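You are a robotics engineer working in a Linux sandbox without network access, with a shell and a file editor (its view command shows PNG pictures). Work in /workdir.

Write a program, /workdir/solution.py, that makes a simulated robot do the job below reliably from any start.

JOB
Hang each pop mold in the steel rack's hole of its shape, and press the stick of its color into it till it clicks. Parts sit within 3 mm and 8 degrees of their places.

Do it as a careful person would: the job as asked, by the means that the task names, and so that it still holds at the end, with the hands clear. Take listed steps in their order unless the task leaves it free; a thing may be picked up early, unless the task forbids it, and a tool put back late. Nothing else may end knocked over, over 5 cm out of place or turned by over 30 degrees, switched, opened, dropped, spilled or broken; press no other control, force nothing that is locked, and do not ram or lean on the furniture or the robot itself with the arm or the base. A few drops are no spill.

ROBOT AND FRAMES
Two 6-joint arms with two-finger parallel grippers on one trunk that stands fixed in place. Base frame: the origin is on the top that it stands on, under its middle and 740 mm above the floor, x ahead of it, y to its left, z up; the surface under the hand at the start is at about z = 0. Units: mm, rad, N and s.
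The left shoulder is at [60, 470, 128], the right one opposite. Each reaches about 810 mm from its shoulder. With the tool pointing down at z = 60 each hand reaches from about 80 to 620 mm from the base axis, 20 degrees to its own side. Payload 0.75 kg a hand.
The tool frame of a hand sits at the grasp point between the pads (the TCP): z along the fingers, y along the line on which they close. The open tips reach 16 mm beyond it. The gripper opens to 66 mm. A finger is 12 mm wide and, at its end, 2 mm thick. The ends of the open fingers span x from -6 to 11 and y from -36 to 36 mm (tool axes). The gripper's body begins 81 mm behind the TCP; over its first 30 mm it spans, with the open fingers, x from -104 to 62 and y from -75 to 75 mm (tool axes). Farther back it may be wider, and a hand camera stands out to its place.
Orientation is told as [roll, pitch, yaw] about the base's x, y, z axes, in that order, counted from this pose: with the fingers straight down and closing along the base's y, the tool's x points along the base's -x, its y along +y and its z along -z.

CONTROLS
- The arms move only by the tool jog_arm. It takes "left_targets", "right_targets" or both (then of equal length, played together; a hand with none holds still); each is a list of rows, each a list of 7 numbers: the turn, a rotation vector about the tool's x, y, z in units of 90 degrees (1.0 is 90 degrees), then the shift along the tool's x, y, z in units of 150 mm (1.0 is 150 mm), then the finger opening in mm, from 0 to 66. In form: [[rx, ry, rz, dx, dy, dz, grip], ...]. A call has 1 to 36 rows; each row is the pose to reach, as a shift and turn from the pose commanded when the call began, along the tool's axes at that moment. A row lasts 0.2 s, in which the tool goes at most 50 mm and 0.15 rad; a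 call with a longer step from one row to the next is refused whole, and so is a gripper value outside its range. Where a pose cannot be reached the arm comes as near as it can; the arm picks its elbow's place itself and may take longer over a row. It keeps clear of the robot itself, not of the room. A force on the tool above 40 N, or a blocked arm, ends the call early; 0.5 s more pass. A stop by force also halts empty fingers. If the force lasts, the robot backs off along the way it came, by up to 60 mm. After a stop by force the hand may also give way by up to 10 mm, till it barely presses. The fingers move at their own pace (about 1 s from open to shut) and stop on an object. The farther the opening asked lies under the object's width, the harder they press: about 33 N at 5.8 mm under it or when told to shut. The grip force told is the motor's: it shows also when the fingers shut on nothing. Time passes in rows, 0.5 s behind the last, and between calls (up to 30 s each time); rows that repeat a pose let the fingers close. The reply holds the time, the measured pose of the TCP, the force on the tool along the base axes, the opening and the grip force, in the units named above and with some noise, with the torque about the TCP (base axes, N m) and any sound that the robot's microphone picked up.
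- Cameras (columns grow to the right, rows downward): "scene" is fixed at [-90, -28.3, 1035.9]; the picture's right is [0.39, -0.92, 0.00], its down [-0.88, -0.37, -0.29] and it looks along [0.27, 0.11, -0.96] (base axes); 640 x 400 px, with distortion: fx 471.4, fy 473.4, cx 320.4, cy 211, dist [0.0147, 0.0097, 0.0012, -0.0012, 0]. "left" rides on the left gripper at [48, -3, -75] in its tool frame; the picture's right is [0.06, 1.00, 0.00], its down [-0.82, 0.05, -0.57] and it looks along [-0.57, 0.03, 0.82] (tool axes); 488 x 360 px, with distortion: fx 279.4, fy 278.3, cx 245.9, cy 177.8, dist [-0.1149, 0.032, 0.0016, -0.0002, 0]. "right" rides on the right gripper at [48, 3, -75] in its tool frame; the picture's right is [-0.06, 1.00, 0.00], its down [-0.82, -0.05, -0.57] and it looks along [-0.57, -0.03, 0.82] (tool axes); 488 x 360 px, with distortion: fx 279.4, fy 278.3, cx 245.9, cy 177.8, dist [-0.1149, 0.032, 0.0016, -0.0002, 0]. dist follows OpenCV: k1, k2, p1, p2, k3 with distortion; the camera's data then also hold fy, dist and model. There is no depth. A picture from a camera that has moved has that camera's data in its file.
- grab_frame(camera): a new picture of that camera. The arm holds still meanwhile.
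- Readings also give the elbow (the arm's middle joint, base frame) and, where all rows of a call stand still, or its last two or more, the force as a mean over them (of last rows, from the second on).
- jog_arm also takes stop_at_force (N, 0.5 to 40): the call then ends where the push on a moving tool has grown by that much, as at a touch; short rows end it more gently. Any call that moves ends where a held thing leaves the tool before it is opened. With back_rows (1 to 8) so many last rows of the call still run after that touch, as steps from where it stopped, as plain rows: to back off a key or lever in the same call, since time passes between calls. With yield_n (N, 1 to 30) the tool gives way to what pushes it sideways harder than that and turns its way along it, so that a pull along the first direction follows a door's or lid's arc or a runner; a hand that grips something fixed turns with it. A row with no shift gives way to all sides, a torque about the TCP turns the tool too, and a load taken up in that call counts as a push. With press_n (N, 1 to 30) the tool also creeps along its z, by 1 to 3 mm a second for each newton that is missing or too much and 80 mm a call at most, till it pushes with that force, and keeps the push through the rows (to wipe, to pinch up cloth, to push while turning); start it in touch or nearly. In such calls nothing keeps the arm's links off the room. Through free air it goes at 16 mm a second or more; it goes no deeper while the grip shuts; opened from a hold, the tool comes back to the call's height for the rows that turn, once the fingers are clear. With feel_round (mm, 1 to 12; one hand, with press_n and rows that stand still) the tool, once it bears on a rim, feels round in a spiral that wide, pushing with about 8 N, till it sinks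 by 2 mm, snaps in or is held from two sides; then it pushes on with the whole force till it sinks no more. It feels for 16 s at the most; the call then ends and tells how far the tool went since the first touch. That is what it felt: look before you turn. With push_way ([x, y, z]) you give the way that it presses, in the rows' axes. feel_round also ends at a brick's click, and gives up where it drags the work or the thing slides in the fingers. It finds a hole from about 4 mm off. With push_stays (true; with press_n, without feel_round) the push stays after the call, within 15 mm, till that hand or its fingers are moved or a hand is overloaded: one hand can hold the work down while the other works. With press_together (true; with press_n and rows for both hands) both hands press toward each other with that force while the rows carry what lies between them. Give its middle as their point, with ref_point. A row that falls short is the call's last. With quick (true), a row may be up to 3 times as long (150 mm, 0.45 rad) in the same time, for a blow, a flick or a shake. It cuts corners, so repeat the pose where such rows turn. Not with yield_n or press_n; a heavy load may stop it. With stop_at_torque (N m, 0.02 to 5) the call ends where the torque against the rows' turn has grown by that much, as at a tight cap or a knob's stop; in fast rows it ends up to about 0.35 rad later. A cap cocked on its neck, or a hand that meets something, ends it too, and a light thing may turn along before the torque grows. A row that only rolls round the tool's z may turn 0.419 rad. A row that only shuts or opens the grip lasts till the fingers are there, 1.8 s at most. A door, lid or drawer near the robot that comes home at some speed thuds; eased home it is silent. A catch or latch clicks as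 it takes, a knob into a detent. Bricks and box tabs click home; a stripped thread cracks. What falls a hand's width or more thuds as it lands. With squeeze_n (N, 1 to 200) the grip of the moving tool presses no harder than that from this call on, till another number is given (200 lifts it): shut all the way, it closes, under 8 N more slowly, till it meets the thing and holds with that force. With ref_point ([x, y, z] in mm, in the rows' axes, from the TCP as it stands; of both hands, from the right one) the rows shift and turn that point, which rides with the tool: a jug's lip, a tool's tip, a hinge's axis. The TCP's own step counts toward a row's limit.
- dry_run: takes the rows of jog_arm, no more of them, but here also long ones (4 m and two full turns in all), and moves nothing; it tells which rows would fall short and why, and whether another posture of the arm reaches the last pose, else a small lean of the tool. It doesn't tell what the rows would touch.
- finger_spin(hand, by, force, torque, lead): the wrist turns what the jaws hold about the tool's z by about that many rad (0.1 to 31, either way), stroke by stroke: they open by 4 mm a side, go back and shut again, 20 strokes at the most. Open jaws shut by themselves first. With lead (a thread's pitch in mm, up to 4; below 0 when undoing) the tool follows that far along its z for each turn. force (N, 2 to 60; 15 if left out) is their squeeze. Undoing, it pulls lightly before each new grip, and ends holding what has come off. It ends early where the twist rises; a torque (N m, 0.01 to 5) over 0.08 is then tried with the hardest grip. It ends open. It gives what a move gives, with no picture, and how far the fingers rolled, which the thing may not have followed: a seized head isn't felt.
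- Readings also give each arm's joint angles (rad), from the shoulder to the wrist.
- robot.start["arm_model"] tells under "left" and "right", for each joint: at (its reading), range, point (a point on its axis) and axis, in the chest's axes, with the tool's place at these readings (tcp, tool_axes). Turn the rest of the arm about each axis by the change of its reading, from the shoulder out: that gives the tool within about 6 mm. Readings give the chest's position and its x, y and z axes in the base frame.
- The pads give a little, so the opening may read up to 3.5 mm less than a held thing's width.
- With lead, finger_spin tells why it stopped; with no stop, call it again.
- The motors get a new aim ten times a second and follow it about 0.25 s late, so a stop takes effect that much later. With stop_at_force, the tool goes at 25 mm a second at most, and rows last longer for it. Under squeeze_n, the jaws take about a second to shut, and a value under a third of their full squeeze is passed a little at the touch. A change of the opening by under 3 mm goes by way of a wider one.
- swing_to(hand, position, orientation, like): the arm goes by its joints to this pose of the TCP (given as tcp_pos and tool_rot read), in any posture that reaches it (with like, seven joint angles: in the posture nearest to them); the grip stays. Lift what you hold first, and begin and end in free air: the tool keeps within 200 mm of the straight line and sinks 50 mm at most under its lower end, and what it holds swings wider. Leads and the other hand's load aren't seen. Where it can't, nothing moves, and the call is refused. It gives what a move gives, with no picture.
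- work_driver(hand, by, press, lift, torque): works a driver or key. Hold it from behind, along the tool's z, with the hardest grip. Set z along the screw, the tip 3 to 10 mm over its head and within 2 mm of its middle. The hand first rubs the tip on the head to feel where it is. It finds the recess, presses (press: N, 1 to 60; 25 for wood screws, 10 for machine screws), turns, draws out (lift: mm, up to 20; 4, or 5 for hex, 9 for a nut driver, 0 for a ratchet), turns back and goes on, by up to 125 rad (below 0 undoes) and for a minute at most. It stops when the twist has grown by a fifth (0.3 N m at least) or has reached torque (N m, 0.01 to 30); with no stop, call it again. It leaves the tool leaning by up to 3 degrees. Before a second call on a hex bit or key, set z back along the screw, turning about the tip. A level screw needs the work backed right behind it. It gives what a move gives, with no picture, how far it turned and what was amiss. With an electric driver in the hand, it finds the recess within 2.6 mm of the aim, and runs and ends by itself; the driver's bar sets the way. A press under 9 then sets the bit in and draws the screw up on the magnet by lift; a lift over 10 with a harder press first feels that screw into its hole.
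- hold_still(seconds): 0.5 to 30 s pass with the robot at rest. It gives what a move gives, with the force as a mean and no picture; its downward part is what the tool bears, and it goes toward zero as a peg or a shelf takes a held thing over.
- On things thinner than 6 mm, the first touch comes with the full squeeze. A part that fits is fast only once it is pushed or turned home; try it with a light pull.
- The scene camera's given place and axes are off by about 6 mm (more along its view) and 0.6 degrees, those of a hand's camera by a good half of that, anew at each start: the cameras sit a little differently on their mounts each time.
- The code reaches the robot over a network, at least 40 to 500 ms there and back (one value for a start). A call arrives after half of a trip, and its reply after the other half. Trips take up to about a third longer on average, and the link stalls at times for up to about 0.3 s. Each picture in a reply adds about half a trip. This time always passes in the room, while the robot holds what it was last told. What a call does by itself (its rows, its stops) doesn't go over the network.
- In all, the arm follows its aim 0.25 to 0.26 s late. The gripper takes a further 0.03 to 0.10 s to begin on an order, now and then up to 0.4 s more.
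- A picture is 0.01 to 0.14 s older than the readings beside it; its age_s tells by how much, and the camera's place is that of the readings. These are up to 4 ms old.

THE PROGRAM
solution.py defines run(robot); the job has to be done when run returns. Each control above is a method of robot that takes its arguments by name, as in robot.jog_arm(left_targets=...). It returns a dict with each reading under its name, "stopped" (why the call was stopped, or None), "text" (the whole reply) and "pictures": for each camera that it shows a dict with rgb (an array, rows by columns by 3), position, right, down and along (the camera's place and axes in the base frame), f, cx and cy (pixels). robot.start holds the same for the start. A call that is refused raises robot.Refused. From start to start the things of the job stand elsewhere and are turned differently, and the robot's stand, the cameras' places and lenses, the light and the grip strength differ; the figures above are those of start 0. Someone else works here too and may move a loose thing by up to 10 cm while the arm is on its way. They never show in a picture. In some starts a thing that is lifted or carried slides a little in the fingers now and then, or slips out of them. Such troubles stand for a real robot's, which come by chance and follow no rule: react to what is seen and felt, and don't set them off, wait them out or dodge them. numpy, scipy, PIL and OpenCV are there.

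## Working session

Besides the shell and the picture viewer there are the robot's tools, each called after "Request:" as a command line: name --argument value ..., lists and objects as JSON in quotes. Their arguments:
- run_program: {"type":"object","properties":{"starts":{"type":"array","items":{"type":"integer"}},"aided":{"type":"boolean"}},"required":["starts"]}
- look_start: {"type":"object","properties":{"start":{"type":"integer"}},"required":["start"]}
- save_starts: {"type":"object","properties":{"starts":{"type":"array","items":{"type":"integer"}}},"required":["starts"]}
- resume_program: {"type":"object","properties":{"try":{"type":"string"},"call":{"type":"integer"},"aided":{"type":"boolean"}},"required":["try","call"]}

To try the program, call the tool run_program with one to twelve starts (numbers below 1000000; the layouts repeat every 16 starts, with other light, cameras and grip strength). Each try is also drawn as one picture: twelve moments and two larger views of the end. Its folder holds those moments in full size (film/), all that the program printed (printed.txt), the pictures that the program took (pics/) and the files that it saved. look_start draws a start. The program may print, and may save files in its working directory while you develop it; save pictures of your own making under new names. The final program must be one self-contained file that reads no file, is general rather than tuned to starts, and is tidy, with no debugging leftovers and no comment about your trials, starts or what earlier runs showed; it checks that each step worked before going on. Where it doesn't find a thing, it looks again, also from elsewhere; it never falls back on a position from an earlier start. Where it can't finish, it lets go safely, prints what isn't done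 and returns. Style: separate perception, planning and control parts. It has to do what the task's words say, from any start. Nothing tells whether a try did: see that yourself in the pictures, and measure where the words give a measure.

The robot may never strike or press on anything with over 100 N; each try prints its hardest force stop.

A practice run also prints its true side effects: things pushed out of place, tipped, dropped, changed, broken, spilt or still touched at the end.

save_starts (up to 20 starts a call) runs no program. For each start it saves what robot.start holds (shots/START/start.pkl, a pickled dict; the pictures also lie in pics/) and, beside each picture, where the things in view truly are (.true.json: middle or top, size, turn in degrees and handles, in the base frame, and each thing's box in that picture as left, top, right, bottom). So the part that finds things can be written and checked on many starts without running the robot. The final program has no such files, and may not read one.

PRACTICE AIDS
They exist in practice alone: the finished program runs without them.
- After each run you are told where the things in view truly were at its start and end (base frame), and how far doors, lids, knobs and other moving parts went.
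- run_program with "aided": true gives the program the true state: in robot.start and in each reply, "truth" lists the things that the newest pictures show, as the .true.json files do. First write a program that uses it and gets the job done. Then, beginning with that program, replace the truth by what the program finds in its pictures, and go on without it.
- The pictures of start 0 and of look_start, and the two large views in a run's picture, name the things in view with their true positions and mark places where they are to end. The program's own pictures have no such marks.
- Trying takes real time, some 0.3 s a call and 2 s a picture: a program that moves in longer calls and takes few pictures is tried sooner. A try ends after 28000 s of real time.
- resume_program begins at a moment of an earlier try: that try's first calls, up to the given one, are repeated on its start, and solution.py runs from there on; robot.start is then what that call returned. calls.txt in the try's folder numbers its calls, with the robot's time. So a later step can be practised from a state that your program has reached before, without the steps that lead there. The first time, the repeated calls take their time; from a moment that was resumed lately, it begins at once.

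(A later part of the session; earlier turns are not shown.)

View /workdir/view/p0.png

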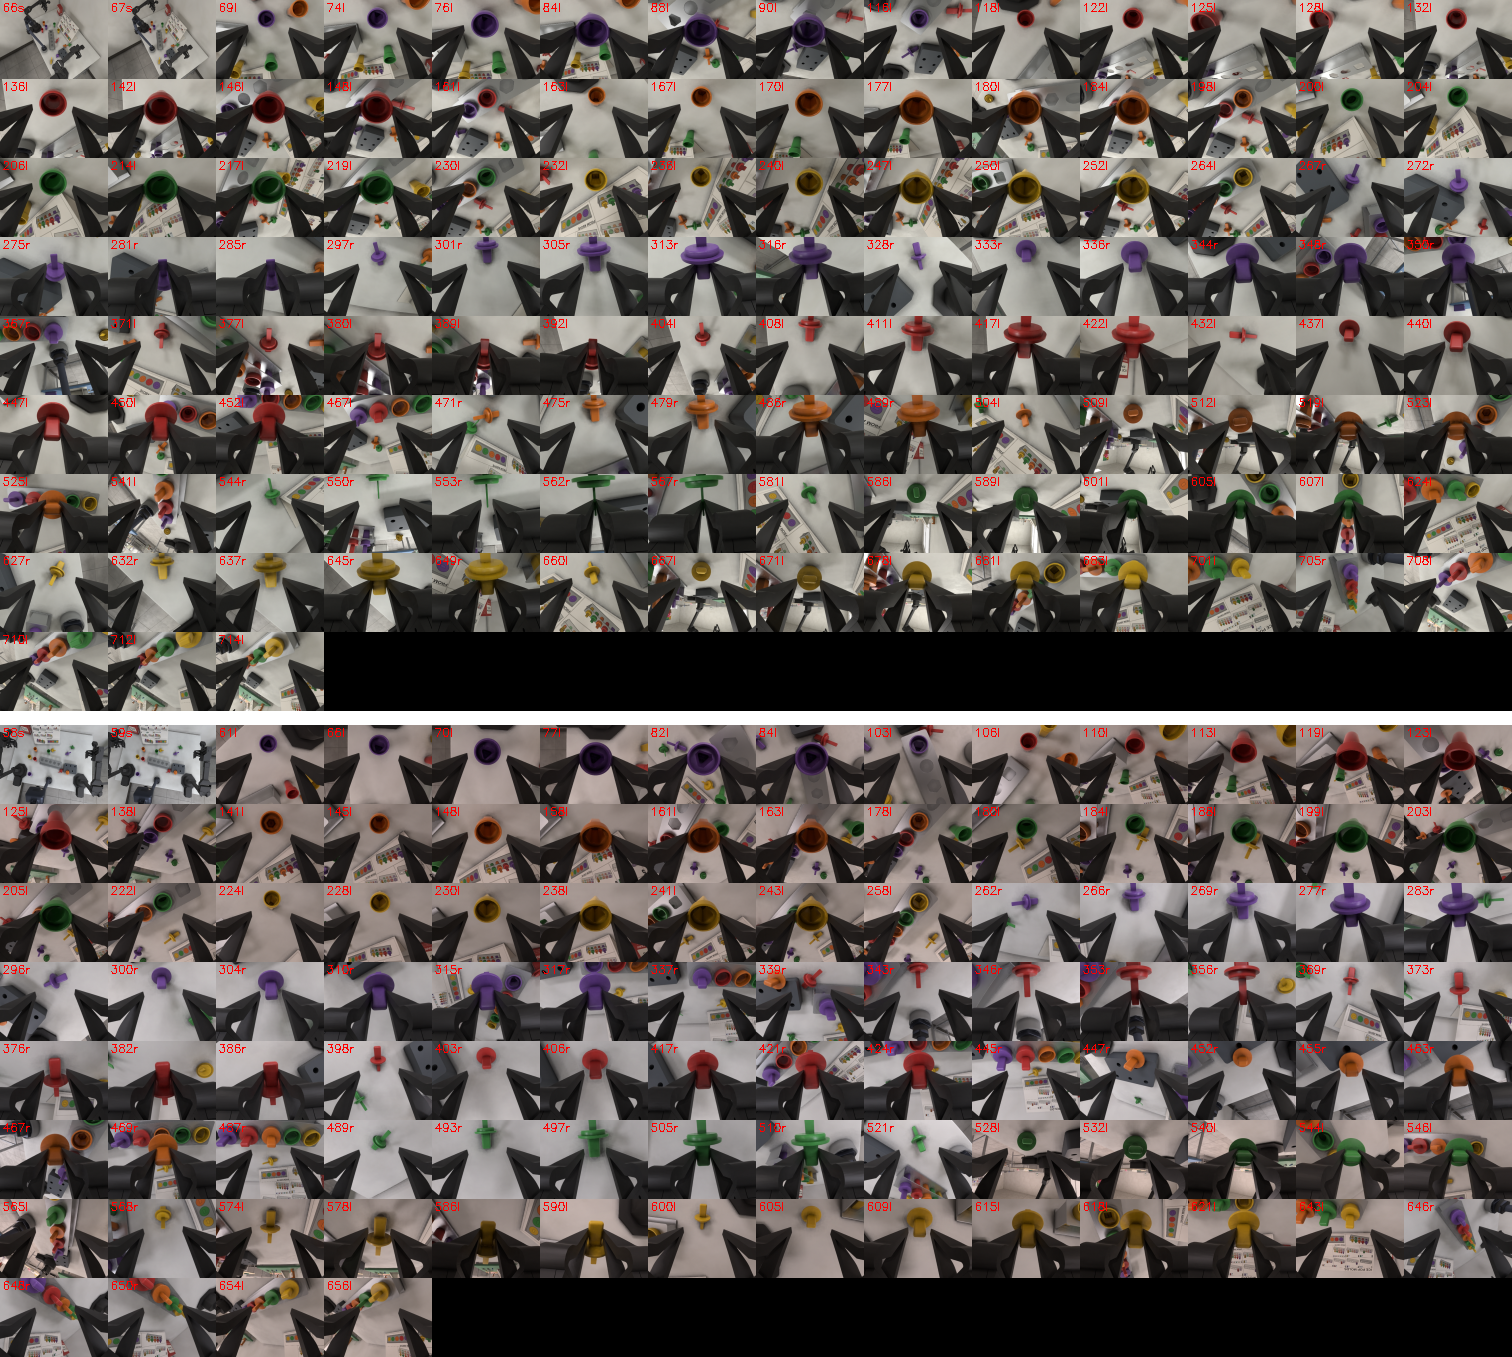

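View /workdir/view/p1.png

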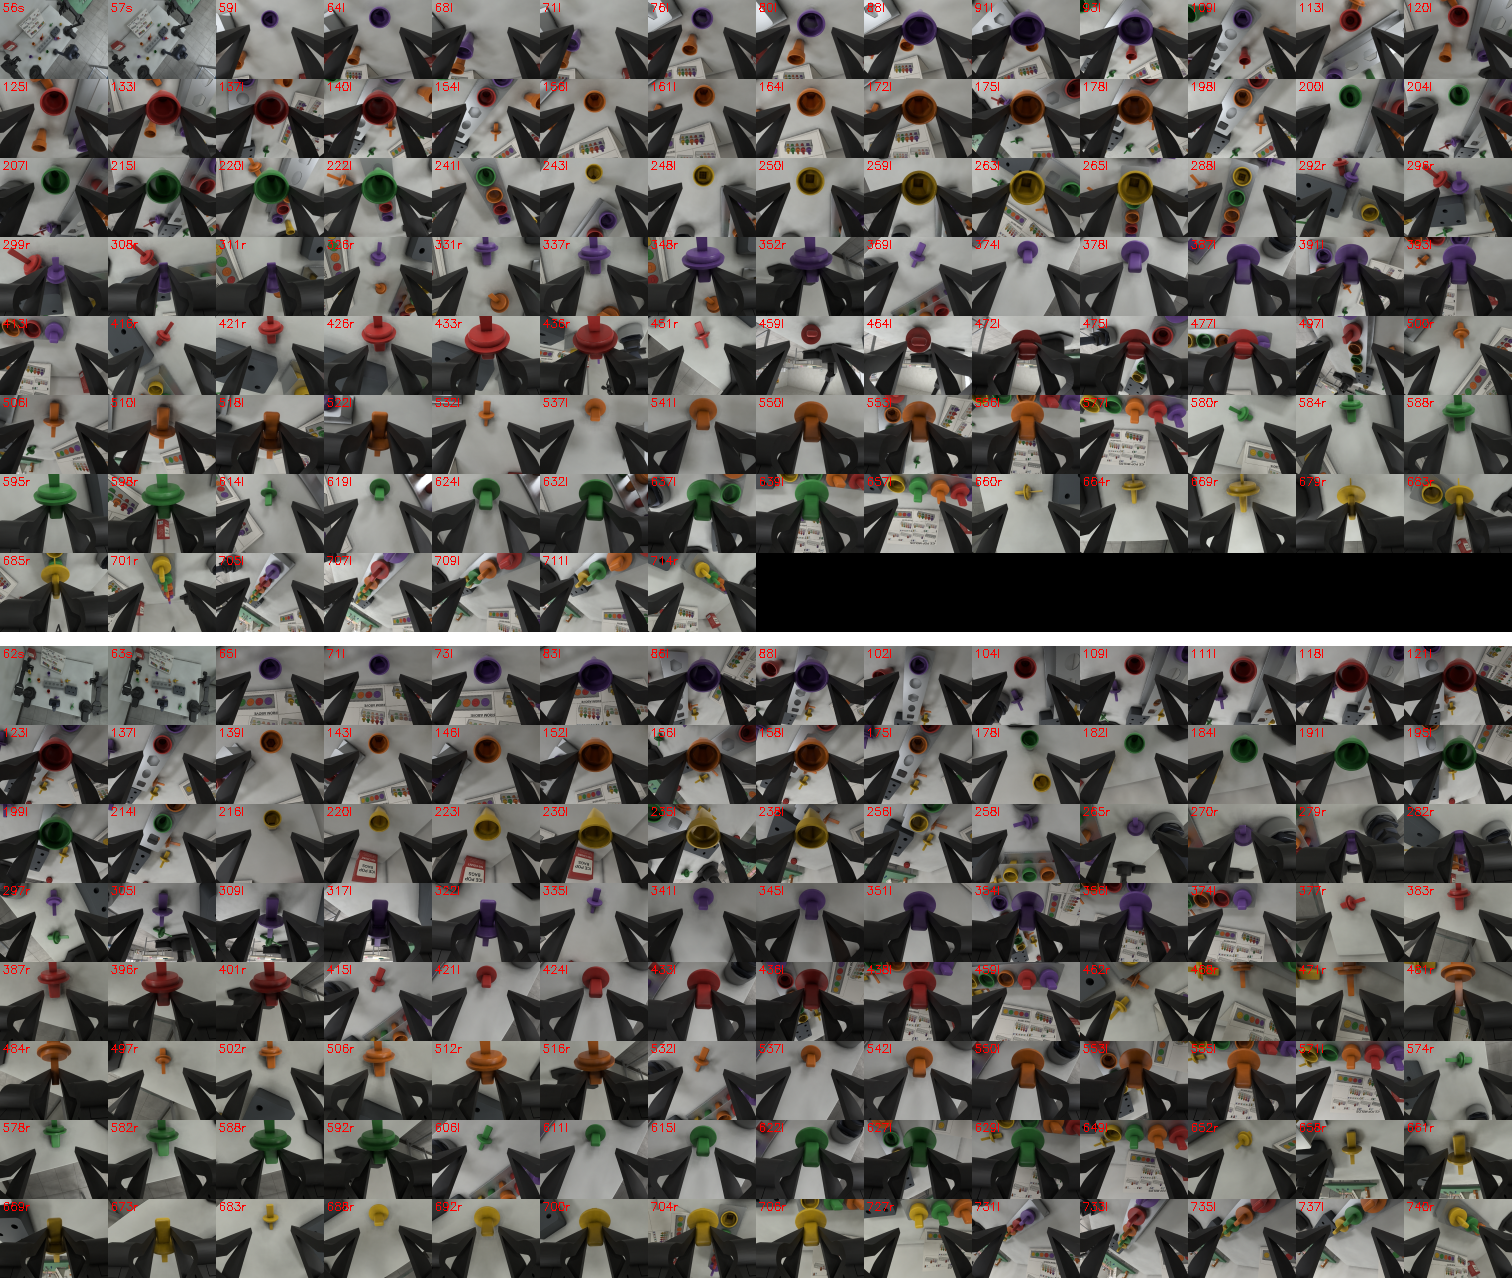

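View /workdir/view/p2.png

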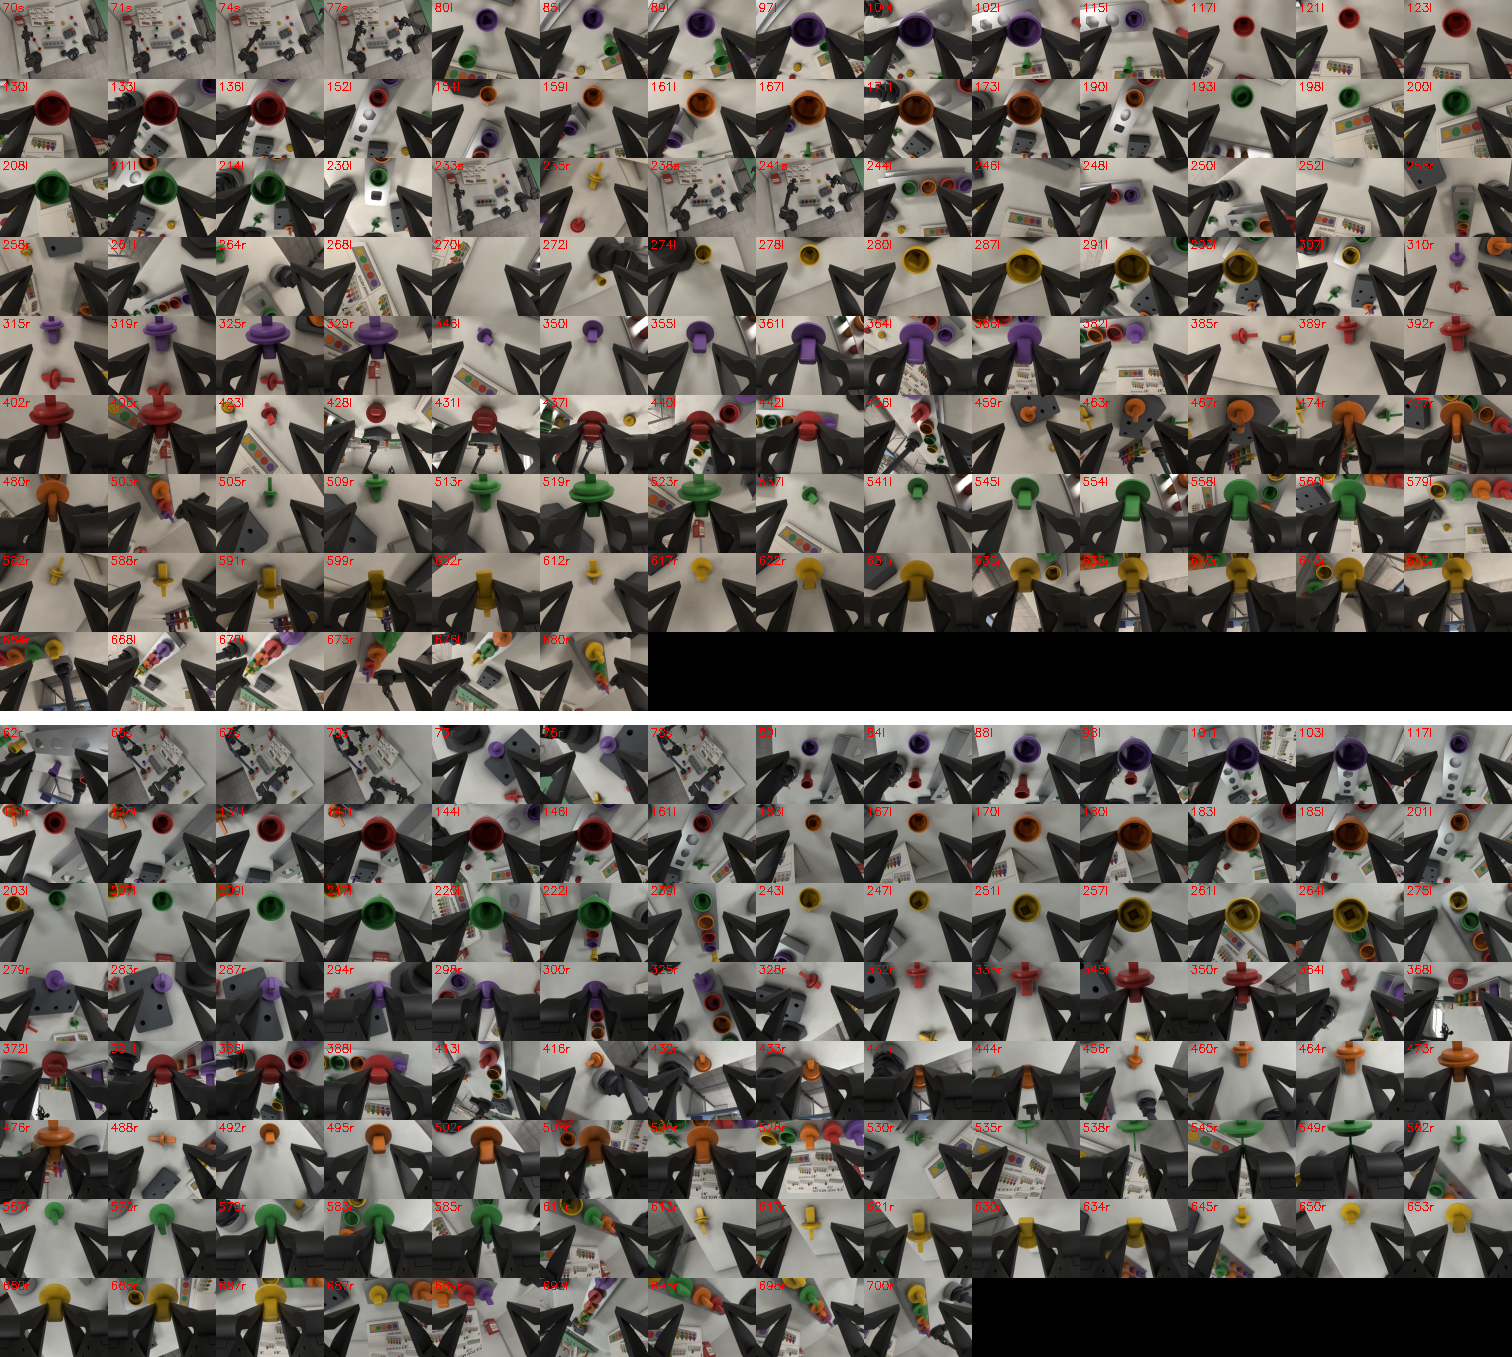

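View /workdir/view/p3.png

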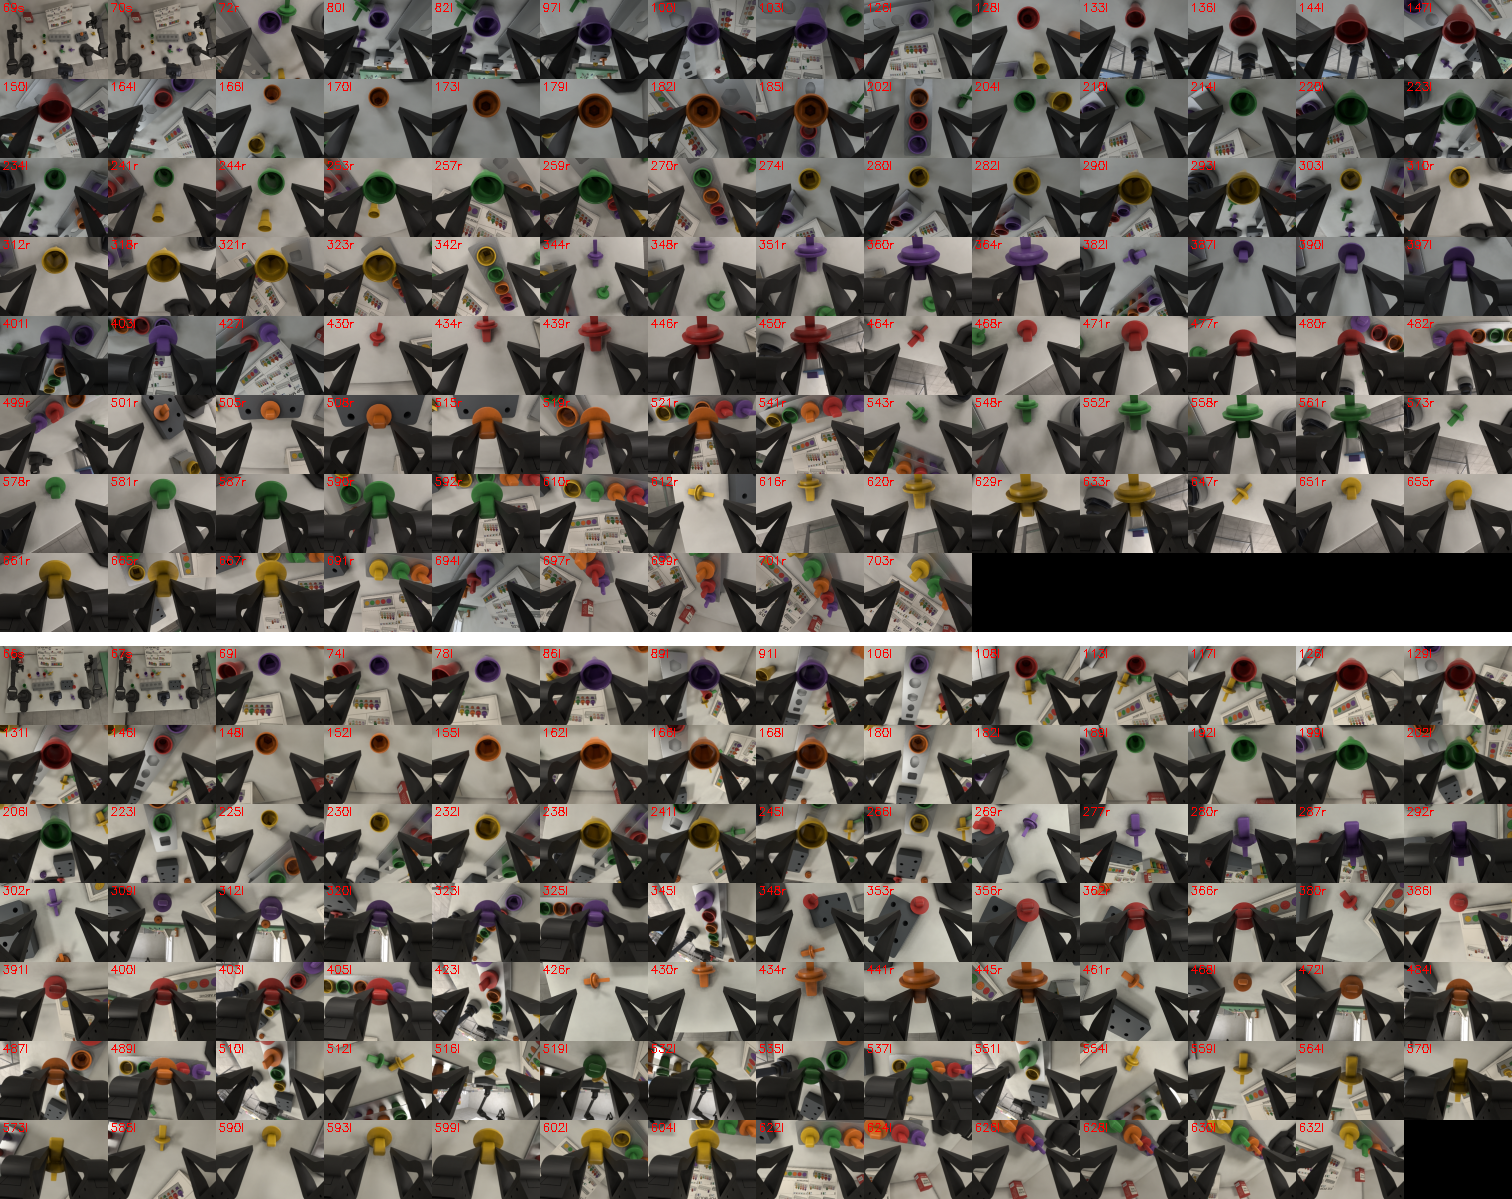

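```bash
cd /workdir && cmp solution.py dev/final_v4.py && echo same && python -m py_compile solution.py && echo compiles && wc -l solution.py && grep -nE "open\(|pickle|imread|imwrite|truth|np\.load|np\.save" solution.py; ls -d */ | head -50
```

```text
same
compiles
2510 solution.py
__pycache__/
dev/
pics/
runs/
shots/
src/
src_v1/
start0/
view/
```

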